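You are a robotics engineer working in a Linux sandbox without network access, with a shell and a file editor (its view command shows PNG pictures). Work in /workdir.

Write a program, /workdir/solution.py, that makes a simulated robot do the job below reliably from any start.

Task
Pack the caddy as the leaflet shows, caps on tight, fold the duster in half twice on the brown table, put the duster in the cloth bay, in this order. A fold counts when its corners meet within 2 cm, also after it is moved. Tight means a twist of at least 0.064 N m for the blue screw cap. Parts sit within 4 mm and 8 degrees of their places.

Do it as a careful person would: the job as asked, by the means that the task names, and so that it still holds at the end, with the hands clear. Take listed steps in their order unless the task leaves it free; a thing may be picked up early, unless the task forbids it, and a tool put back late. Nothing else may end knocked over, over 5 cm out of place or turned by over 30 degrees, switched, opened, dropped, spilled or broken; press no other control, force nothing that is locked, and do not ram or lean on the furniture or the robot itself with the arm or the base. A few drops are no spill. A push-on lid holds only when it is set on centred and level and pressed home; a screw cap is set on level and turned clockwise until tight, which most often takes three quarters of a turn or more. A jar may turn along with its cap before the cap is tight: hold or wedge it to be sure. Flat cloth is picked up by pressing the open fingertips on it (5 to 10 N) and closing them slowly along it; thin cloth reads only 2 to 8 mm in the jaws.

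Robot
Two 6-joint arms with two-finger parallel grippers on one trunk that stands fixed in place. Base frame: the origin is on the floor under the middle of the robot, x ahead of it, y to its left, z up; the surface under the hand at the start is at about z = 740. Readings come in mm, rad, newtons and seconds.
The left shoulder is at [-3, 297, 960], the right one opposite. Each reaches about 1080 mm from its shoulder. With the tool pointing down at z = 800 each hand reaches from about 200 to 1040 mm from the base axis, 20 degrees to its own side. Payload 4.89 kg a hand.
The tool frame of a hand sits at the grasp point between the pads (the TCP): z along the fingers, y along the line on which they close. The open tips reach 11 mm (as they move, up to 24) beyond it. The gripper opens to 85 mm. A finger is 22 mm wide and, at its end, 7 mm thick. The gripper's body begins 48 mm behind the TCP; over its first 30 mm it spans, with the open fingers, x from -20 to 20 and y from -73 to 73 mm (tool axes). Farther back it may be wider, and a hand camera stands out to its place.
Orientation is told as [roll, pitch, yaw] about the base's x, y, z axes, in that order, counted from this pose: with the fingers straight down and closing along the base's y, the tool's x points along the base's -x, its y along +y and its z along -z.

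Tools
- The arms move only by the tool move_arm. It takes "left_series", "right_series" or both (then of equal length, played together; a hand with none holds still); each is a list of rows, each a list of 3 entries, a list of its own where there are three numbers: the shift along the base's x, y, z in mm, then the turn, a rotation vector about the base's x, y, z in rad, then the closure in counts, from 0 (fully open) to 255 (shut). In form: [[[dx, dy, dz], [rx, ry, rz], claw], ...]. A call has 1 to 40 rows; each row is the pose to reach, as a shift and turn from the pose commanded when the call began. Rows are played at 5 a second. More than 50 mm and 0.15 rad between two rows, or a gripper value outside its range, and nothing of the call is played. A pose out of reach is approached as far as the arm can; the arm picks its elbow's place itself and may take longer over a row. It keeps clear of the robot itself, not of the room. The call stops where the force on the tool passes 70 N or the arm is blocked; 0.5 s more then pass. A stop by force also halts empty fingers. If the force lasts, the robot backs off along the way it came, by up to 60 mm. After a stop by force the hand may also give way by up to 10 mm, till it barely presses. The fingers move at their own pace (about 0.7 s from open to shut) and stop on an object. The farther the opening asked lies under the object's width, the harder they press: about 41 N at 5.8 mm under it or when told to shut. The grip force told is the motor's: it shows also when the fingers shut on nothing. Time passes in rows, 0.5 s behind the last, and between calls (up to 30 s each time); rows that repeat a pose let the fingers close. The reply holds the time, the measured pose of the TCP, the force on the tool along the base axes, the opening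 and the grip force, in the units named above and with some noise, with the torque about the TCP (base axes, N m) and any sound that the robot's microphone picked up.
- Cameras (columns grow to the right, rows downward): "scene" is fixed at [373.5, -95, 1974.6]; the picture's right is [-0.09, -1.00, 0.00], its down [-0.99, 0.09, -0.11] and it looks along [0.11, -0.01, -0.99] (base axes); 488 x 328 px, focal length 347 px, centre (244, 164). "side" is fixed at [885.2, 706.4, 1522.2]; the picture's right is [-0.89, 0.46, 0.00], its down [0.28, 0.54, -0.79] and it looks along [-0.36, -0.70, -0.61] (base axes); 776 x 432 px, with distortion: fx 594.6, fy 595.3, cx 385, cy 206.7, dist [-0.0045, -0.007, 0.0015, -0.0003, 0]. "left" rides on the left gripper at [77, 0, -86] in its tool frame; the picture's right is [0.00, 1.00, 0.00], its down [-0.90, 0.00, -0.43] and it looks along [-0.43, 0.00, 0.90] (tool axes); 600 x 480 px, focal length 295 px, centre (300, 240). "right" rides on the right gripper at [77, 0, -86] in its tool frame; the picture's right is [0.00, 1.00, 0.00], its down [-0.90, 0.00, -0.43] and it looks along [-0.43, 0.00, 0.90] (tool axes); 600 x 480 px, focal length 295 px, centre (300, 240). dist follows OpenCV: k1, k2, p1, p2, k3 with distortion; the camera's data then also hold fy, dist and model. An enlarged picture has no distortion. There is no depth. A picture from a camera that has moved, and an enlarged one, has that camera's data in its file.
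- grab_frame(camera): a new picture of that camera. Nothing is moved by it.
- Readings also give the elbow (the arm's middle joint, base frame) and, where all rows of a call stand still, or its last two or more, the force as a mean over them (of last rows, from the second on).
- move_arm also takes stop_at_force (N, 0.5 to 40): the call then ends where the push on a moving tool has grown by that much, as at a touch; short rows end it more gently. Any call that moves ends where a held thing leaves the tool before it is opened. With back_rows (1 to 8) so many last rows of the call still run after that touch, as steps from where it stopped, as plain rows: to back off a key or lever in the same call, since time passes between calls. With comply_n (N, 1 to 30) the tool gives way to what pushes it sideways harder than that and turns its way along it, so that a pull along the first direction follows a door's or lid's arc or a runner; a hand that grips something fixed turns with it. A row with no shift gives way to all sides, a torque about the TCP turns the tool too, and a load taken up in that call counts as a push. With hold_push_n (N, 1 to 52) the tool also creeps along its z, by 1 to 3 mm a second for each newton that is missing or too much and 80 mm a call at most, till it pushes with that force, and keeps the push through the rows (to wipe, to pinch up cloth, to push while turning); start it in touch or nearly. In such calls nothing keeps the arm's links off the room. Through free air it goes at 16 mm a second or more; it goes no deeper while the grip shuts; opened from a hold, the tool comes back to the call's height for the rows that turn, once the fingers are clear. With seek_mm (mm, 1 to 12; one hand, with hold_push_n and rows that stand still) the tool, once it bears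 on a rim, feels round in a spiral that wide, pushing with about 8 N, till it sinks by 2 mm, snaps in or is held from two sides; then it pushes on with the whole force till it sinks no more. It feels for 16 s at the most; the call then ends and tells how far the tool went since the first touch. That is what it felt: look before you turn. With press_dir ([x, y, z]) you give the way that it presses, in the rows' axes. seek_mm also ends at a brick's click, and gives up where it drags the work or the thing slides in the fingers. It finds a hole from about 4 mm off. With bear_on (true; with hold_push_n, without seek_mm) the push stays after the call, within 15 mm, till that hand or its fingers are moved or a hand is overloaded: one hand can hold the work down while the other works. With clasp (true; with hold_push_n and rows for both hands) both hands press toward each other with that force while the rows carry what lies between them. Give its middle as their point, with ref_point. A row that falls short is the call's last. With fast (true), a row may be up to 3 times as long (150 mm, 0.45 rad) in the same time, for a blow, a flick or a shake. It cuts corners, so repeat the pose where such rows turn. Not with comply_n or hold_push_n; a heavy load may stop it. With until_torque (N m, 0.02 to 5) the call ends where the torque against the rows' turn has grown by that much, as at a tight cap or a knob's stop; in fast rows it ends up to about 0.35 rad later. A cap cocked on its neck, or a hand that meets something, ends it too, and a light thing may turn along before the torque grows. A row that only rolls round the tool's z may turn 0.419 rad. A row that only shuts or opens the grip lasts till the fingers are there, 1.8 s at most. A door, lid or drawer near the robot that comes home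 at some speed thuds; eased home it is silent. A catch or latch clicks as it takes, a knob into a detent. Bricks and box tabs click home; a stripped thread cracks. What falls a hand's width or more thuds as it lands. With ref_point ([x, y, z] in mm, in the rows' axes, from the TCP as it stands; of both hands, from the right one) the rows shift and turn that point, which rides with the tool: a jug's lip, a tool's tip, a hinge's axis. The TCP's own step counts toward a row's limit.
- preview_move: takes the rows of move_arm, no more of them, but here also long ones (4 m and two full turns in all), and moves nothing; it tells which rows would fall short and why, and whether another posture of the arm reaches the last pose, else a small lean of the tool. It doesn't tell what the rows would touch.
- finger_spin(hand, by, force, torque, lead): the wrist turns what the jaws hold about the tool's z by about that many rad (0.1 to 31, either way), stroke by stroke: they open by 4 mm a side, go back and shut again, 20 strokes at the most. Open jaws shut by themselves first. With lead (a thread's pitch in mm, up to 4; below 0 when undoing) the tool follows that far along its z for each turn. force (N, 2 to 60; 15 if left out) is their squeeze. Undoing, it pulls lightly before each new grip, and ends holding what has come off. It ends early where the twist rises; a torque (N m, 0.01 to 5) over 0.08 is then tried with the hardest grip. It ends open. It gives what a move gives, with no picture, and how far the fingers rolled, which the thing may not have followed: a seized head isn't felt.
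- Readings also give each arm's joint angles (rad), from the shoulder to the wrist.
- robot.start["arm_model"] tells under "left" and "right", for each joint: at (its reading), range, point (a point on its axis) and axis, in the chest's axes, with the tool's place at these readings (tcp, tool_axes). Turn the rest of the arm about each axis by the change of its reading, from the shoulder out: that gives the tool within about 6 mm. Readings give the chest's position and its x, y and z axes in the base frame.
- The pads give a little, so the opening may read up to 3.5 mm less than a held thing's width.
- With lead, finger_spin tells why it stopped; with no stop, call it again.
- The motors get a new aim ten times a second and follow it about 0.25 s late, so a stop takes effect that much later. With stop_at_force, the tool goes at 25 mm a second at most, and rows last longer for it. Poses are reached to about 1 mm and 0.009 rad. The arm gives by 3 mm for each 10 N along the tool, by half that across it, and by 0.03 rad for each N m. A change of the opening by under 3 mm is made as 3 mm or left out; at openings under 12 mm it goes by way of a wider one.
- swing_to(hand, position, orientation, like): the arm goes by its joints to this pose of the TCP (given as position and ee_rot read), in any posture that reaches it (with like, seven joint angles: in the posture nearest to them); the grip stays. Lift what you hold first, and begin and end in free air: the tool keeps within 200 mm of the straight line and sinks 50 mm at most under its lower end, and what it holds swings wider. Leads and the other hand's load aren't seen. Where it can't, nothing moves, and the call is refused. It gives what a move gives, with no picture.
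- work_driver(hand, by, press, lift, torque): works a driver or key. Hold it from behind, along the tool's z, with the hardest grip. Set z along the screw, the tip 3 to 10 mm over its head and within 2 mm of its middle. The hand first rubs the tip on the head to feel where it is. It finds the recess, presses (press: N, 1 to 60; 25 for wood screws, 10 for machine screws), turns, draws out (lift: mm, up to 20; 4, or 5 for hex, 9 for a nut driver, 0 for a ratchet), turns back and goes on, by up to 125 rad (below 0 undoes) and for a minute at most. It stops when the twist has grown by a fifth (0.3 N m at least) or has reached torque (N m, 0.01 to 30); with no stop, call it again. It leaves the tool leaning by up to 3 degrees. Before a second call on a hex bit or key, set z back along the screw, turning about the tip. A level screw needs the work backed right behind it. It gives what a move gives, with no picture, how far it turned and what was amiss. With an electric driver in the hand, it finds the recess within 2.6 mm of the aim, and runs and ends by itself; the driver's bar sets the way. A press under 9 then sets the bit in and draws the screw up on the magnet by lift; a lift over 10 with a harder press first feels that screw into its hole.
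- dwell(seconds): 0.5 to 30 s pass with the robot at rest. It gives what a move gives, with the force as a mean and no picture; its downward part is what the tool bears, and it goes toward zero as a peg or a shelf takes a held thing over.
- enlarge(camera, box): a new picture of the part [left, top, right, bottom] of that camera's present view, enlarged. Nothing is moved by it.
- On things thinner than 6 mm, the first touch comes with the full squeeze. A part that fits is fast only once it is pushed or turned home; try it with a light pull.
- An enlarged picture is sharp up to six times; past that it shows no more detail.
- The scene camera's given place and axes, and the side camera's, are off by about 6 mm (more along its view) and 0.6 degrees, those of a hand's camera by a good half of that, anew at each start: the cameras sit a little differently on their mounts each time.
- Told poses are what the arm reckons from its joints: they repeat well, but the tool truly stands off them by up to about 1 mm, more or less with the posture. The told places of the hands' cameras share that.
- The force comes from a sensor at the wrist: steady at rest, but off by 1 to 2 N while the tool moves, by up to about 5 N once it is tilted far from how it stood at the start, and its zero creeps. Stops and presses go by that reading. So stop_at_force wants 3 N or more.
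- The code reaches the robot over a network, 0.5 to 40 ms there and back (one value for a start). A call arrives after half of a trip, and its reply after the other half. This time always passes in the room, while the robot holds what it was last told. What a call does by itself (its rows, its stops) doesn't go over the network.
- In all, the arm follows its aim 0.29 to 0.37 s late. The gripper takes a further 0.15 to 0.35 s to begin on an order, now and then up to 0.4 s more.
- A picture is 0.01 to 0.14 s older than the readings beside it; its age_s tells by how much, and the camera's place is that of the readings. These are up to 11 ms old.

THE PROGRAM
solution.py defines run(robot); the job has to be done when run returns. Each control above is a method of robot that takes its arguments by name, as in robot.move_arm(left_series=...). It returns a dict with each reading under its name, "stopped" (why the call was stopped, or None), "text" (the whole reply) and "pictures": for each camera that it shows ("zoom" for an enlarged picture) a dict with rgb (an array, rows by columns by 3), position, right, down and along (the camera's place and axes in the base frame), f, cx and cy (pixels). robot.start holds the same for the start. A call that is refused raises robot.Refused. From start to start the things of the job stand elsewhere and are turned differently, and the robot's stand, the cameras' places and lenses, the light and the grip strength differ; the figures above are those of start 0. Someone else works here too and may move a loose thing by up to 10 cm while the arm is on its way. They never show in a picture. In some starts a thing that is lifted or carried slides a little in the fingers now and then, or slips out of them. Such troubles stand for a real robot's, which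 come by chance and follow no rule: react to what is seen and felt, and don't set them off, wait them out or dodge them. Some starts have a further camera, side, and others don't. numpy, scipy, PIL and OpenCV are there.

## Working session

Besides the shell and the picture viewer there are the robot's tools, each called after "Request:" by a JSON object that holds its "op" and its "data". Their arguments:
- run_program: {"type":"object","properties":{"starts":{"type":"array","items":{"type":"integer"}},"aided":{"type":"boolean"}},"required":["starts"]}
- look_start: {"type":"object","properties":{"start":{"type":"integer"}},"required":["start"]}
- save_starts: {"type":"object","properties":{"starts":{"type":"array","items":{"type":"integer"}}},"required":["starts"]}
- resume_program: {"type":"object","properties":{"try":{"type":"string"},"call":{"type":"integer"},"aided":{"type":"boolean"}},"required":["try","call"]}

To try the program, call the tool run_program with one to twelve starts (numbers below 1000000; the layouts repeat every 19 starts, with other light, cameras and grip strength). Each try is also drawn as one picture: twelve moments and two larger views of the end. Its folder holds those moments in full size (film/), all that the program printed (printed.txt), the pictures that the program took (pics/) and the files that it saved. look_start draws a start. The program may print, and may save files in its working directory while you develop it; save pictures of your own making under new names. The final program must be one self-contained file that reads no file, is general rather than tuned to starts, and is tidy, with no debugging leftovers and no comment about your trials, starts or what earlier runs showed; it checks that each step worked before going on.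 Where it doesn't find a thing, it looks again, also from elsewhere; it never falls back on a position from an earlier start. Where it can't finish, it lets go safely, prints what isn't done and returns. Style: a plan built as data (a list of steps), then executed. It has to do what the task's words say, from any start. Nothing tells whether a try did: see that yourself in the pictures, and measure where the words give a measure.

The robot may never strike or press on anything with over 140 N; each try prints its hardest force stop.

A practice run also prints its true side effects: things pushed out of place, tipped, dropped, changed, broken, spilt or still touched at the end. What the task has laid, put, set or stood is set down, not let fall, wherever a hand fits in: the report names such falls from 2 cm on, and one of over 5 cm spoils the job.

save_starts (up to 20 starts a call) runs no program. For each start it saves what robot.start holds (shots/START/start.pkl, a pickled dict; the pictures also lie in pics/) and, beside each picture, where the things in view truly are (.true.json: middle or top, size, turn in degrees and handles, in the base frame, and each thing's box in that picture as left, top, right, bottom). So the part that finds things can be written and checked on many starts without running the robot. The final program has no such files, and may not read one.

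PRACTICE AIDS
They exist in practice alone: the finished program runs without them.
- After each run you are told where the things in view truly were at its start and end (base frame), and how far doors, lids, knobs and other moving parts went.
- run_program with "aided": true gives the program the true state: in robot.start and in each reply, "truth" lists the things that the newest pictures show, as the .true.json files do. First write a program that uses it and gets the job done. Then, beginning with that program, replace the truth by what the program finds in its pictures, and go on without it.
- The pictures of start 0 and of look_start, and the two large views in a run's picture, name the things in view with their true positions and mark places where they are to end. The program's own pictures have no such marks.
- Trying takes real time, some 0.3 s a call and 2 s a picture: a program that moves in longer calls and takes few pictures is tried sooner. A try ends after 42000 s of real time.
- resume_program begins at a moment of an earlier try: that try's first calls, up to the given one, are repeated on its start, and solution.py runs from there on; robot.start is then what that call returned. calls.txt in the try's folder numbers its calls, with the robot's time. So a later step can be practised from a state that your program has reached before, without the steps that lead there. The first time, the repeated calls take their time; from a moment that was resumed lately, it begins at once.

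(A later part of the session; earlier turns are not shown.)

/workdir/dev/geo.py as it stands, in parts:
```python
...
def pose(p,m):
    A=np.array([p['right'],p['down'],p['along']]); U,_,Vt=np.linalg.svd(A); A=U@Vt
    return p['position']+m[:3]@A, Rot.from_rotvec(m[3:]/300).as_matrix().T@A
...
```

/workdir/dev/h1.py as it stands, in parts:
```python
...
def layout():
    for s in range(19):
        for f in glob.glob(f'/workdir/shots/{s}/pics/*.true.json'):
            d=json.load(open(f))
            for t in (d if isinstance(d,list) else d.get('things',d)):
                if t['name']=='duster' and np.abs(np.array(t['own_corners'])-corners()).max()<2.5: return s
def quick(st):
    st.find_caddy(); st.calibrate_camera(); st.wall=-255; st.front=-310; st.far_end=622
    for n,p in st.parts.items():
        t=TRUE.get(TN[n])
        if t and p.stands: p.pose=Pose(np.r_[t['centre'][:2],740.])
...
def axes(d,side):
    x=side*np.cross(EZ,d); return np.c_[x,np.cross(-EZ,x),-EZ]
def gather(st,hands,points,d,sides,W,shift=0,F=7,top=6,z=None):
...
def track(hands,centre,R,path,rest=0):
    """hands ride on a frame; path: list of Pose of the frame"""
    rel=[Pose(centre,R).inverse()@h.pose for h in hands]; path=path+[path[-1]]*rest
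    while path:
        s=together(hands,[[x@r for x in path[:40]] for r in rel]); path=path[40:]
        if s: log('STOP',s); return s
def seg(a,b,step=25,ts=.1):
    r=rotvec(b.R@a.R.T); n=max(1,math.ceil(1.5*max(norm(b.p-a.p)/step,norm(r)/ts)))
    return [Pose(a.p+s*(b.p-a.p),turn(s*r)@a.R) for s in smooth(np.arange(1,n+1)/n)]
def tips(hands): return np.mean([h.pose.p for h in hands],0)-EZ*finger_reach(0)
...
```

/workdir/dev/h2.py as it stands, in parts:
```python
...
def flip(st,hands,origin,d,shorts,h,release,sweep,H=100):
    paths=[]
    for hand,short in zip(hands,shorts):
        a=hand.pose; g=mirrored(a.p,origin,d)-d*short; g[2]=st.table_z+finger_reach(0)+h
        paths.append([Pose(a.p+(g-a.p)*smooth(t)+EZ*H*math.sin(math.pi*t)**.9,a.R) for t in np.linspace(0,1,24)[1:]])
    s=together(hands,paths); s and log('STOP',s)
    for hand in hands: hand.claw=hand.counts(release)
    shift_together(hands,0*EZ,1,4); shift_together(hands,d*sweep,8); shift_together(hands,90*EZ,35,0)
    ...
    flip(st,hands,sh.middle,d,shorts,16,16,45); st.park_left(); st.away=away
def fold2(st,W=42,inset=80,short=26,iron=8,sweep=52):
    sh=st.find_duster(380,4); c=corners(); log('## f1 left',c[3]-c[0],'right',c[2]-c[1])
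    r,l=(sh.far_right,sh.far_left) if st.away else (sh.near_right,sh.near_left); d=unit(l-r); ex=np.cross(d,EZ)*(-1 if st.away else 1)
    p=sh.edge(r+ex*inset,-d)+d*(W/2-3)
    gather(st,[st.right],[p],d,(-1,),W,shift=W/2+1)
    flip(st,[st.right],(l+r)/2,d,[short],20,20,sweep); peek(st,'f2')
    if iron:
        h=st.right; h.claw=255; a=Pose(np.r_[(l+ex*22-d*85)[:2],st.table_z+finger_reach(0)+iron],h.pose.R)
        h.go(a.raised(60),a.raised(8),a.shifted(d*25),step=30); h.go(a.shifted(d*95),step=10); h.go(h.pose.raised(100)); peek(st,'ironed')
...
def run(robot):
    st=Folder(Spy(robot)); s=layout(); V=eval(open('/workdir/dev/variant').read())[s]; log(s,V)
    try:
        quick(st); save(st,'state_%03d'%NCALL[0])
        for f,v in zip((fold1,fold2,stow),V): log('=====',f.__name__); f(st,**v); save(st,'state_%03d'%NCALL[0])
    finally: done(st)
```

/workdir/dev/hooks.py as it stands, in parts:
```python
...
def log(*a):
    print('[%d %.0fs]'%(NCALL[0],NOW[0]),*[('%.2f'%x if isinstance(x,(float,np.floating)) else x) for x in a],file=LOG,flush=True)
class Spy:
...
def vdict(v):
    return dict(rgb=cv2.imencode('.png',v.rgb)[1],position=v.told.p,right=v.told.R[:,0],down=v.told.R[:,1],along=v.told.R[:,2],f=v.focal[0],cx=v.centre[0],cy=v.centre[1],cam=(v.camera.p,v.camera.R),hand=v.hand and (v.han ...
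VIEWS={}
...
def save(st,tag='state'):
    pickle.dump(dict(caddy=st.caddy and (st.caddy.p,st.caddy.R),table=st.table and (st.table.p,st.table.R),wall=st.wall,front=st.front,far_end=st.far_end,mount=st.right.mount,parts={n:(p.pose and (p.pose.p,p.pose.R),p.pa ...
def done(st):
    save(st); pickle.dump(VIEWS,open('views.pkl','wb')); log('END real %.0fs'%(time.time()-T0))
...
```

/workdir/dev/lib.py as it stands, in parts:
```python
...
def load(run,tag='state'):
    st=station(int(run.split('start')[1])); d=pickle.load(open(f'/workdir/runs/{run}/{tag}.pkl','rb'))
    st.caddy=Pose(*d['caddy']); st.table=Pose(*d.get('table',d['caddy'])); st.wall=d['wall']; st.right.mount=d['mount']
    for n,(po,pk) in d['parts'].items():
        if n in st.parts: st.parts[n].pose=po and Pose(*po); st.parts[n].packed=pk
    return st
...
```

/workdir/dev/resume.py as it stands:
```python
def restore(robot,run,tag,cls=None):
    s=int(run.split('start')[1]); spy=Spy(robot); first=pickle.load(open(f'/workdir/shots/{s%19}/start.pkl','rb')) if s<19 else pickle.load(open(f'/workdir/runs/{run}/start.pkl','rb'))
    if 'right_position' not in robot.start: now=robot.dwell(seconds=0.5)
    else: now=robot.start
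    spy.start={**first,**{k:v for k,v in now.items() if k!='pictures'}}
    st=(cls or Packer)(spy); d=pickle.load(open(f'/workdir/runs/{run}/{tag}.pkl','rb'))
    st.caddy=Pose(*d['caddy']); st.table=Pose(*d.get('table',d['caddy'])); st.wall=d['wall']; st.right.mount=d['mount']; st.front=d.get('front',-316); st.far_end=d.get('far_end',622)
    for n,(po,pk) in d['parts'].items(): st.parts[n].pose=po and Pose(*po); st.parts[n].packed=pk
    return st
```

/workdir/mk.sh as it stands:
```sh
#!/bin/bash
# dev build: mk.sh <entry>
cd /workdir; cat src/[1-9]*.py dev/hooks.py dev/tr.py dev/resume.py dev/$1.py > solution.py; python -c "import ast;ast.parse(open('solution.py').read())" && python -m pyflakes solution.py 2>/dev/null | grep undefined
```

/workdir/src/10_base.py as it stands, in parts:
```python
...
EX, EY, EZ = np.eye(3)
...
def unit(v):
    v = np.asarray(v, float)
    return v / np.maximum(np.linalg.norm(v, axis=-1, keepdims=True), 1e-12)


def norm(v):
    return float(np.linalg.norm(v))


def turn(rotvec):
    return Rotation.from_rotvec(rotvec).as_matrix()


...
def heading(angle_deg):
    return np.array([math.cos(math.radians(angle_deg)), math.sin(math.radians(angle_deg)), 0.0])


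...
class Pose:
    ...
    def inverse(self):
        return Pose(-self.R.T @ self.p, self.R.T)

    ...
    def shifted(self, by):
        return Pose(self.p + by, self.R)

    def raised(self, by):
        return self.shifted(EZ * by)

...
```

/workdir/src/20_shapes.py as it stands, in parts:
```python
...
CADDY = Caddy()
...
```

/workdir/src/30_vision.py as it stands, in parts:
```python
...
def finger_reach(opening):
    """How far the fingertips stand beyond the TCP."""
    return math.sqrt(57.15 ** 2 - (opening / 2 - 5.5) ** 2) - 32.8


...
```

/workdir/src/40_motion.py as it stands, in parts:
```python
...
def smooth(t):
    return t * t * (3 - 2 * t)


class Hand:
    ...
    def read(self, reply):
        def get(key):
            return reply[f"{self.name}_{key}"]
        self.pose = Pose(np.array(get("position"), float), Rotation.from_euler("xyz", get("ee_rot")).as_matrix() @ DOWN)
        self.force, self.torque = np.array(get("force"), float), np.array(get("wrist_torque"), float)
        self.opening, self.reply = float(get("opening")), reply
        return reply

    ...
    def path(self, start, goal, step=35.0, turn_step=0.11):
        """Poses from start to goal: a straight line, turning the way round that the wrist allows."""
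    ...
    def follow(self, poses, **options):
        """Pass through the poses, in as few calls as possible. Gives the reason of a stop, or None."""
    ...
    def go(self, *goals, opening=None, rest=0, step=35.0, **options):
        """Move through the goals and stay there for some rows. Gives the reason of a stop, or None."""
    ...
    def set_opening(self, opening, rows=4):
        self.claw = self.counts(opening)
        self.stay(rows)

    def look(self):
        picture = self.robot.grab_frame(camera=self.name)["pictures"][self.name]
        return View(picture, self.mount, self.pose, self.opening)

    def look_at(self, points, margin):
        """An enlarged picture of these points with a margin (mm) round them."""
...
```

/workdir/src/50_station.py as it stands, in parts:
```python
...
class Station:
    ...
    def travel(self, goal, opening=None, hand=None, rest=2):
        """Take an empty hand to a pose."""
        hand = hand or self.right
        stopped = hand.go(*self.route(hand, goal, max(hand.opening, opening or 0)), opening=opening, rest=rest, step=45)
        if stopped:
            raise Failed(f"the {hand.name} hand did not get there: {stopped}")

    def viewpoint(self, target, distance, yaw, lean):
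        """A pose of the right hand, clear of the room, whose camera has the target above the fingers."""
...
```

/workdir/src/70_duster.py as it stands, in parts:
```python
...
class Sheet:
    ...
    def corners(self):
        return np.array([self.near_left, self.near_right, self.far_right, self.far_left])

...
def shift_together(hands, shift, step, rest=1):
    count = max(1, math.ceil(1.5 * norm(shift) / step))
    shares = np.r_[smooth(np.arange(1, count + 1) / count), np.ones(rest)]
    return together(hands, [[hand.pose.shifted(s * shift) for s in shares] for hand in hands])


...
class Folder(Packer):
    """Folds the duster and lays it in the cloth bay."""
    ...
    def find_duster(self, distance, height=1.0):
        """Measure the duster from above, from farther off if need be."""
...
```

View /workdir/view/b.png

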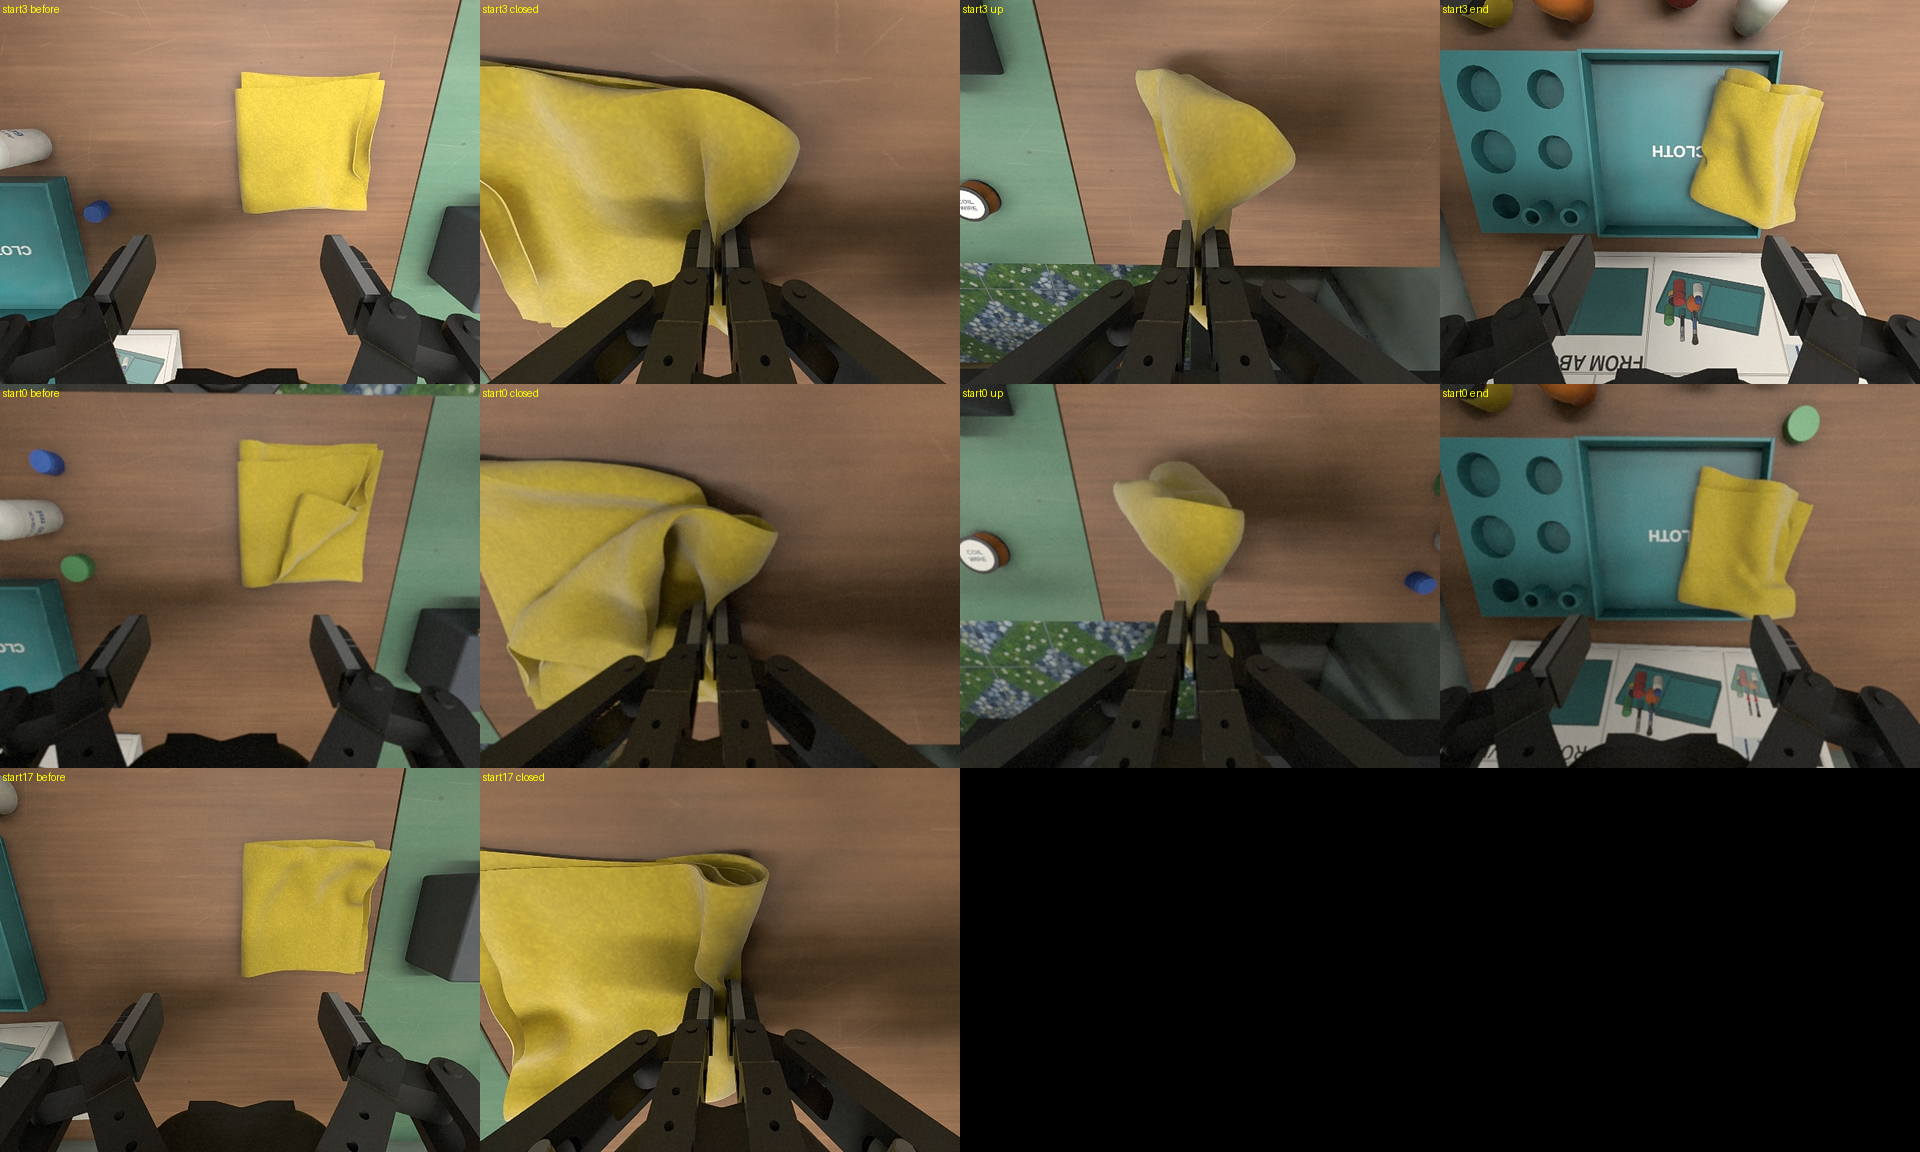

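```bash
cd /workdir; python - <<'E'
import re
s=open('dev/hooks.py').read()
s=s.replace("w=v.opening,call=getattr(v,'call',0))","w=v.opening,call=getattr(v,'call',0),corners=TRUE.get('duster',{}).get('own_corners'))")
open('dev/hooks.py','w').write(s)
E
cat > dev/h3.py <<'E'
exec(open('/workdir/dev/h2.py').read().split('def fold2')[0])
def closeup(st,tag,p,yaw=0,lean=8,way=None,dist=230):
    st.travel(st.viewpoint(p,dist,yaw,lean),85,rest=3); st.right.look(); st.right.look_at(np.array([p]),55)
    c=corners(); d=c[:,None]-c; way=-EY if way is None else way; B=np.c_[np.cross(way,EZ),way,EZ]
    log('##',tag,'3d %.0f'%np.linalg.norm(d,axis=-1).max(),'rel1',((c[[2,3,0]]-c[1])@B).round().astype(int).tolist(),'z1',int(c[1,2]),'top',int(TRUE['duster']['top_z']))
def peek(st,tag,way):
    st.right.look(); c=corners(); d=c[:,None]-c; B=np.c_[np.cross(way,EZ),way,EZ]
    log('##',tag,'3d %.0f'%np.linalg.norm(d,axis=-1).max(),'rel1',((c[[2,3,0]]-c[1])@B).round().astype(int).tolist(),'z1',int(c[1,2]),'top',int(TRUE['duster']['top_z']),'w',st.right.opening)
def fold2(st,W=42,inset=80,short=26,iron=0,sweep=52,h=20,rel=20,H=100):
    sh=st.find_duster(380,4); c=corners(); log('## f1 left',c[3]-c[0],'right',c[2]-c[1])
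    a,b=sh.near_left,sh.near_right; d=unit(b-a); ex=np.cross(EZ,d); st.d2=d
    p=sh.edge(a+ex*inset,-d)+d*(W/2-3)
    gather(st,[st.right],[p],d,(-1,),W,shift=W/2+1)
    flip(st,[st.right],(a+b)/2,d,[short],h,rel,sweep,H); closeup(st,'f2',b+ex*30-d*30,way=d)
    if iron:
        h=st.right; h.claw=255; q=Pose(np.r_[(b+ex*22-d*85)[:2],st.table_z+finger_reach(0)+iron],axes(d,-1))
        h.go(q.raised(60),q.raised(8),q.shifted(d*25),step=30); h.go(q.shifted(d*95),step=10); h.go(h.pose.raised(100)); closeup(st,'ironed',b+ex*30-d*30,way=d)
def stow(st,W=50,e=8,off=0,to=0,drag=100,zend=6,rel=18,sweep=8,H=60,F=7):
    sh=st.find_duster(300,10); d=unit(sh.leftward); h=st.right; mid=(sh.near_left+sh.far_left)/2-unit(sh.ahead)*off
    edge=sh.edge(mid,d); length=(edge-sh.edge(sh.middle,-d))@d; log('length',length)
    gather(st,[h],[edge-d*(W/2-e)],d,(-1 if to==-90 else 1,),W,shift=-.5*W,top=10,F=F); peek(st,'closed',-d)
    bay=st.caddy@Pose(CADDY.BAY); way=bay.R@heading(to); c=tips([h]); L=length-W+e+4
    ang=math.atan2(np.cross(d,way)[2],d@way); ang-=2*math.pi*(to==-90 and ang>0); M=turn(EZ*ang)
    end=bay.p+way*(99-26)+M@np.cross(EZ,d)*((c-sh.middle)@np.cross(EZ,d))+EZ*zend
    up=Pose(c-d*30+EZ*(L+50)); track([h],c,np.eye(3),seg(Pose(c),up,22),1); peek(st,'up',-d); c=tips([h])
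    tot=L+drag; first=Pose(end-way*tot+EZ*(L+(30 if drag<70 else 12)),M); over=np.r_[first.p[:2],c[2]]
    n=max(math.ceil(1.5*norm(over-c)/30),math.ceil(1.5*abs(ang)/.11)); path=[Pose(c+s*(over-c),turn(EZ*ang*s)) for s in smooth(np.arange(1,n+1)/n)]
    for i in range(0,len(path),20):
        rows=[x@Pose(c).inverse()@R0 for x in path[i:i+20]] if i else [x@Pose(c).inverse()@(R0:=h.pose) for x in path[:20]]
        h.follow(rows)
    c=tips([h]); now=Pose(c,M); path=[now]*2+seg(now,first,15); n=math.ceil(tot/9)
    for s in smooth(np.linspace(0,1,n+1)[1:]):
        left=tot*(1-s); z=(first.p[2]-end[2])*(1-s)**.8 if drag<70 else np.interp(left,(0,45,tot-L*.75,tot),(0,H*.6,H,first.p[2]-end[2]))
        path.append(Pose(end-way*left+EZ*z,M))
    track([h],c,M,path,1); peek(st,'down',-way)
    h.set_opening(rel); shift_together([h],way*sweep,7); shift_together([h],130*EZ,35,0)
    st.travel(st.viewpoint(bay.p,300,0,8),85); peek(st,'end',-way); closeup(st,'endz',corners().mean(axis=0),way=-way)
def run(robot):
    st=Folder(Spy(robot)); s=layout(); V=eval(open('/workdir/dev/variant').read())[s]; log(s,V)
    try:
        quick(st); save(st,'state_%03d'%NCALL[0])
        for f,v in zip((fold1,fold2,stow),V): log('=====',f.__name__); f(st,**v); save(st,'state_%03d'%NCALL[0])
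    finally: done(st)
E
python - <<'E'
import json,glob,numpy as np,math
for s in range(19):
    T={}
    for f in glob.glob(f'/workdir/shots/{s}/pics/*.true.json'):
        d=json.load(open(f))
        for t in (d if isinstance(d,list) else d.get('things',d)): T[t['name']]=t
    b=np.array(T['cloth bay']['top']); yaw=math.radians(T['cloth bay']['yaw']+90); R=np.array([[math.cos(yaw),-math.sin(yaw),0],[math.sin(yaw),math.cos(yaw),0],[0,0,1]])
    loc=lambda p:((np.array(p)-b)@R+(0,77,0))[...,:2].round().astype(int).tolist()
    print(s,b[:2],round(math.degrees(yaw)),'duster',loc(T['duster']['own_corners']),'rest',loc(T['brush rest']['centre']),'near',[(n[:9],loc(t['centre'])) for n,t in T.items() if 'centre' in t and n not in('duster','teal caddy','label','brush rest') and -20<loc(t['centre'])[1]<260 and loc(t['centre'])[0]<-100 and t['centre'][2]>770])
E
```

```text
0 [ 709. -283.] 0 duster [[-269, 573], [-220, 253], [100, 297], [51, 616]] rest [-248, -60] near [('dropper b', [-185, 185]), ('red spray', [-188, 114])]
1 [ 659. -283.] 0 duster [[-220, 613], [-249, 291], [72, 255], [101, 576]] rest [-262, -78] near [('dropper b', [-144, 140]), ('red spray', [-160, 75]), ('dust blow', [-155, -14])]
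2 [ 609. -283.] 0 duster [[-259, 572], [-215, 251], [106, 288], [62, 609]] rest [-254, -68] near [('dropper b', [-162, 191]), ('red spray', [-184, 100]), ('dust blow', [-164, -17])]
3 [ 759. -333.] 0 duster [[-229, 563], [-209, 240], [114, 254], [94, 576]] rest [-254, -84] near [('dropper b', [-144, 152]), ('red spray', [-173, 79])]
4 [ 759. -283.] 0 duster [[-255, 611], [-256, 288], [67, 280], [68, 603]] rest [-246, -85] near [('dropper b', [-285, 194]), ('red spray', [-157, 93]), ('dust blow', [-170, -7])]
5 [ 659. -333.] 0 duster [[-267, 614], [-248, 291], [74, 303], [56, 625]] rest [-249, -86] near [('dropper b', [-169, 157]), ('red spray', [-249, 94]), ('dust blow', [-196, 17])]
6 [ 759. -333.] 0 duster [[-239, 538], [-203, 216], [118, 246], [82, 568]] rest [-239, -91] near [('dropper b', [-220, 138]), ('red spray', [-148, 141]), ('dust blow', [-152, 26])]
7 [ 609. -283.] 0 duster [[-241, 609], [-242, 286], [81, 278], [82, 601]] rest [-248, -101] near [('dropper b', [-148, 203]), ('dust blow', [-182, 24])]
8 [ 759. -333.] 0 duster [[-221, 540], [-194, 218], [128, 238], [102, 560]] rest [-240, -90] near [('dropper b', [-215, 170]), ('red spray', [-161, 93]), ('dust blow', [-157, 0])]
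9 [ 759. -333.] 0 duster [[-230, 589], [-195, 268], [127, 297], [92, 618]] rest [-255, -68] near [('dropper b', [-233, 198]), ('red spray', [-159, 104])]
10 [ 609. -383.] 0 duster [[-231, 588], [-212, 265], [111, 278], [92, 601]] rest [-236, -137] near [('dropper b', [-183, 150]), ('red spray', [-175, 82]), ('dust blow', [-178, -18])]
11 [ 759. -283.] 0 duster [[-242, 553], [-232, 231], [88, 232], [79, 555]] rest [-260, -53] near [('dropper b', [-152, 220]), ('red spray', [-158, 87]), ('dust blow', [-159, 0])]Traceback (most recent call last):
  File "<stdin>", line 9, in <module>
KeyError: 'brush rest'
```

```bash
cd /workdir; sed -i 's/way\*(99-26)/way*(99-36)/' dev/h3.py; cat > dev/variant <<'E'
{0:[{},dict(),dict(to=-90,drag=120)],
1:[{},dict(),dict(to=-90,drag=200)],
2:[{},dict(),dict(to=-90,drag=35)],
3:[{},dict(iron=8),dict(to=-90,drag=120,off=25)],
4:[{},dict(iron=8),dict(to=90,drag=30)],
5:[{},dict(iron=8),dict(to=180,drag=30)],
6:[{},dict(inset=72,iron=8),dict(to=-90,drag=120,W=42,e=8)],
7:[{},dict(inset=72,h=12,iron=8),dict(to=-90,drag=120,W=62,e=10)],
8:[{},dict(h=12,iron=8),dict(to=90,drag=30,W=42,off=25)],
10:[{},dict(W=36,short=22,sweep=46,iron=8),dict(to=-90,drag=200,off=-25)],
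11:[{},dict(W=36,short=22,sweep=46,h=12,iron=8),dict(to=-90,drag=120,W=62,e=20)],
12:[{},dict(rel=32,sweep=62,iron=8),dict(to=-90,drag=35,off=25)],
}
E
./mk.sh h3
```

```text
(no output)
```

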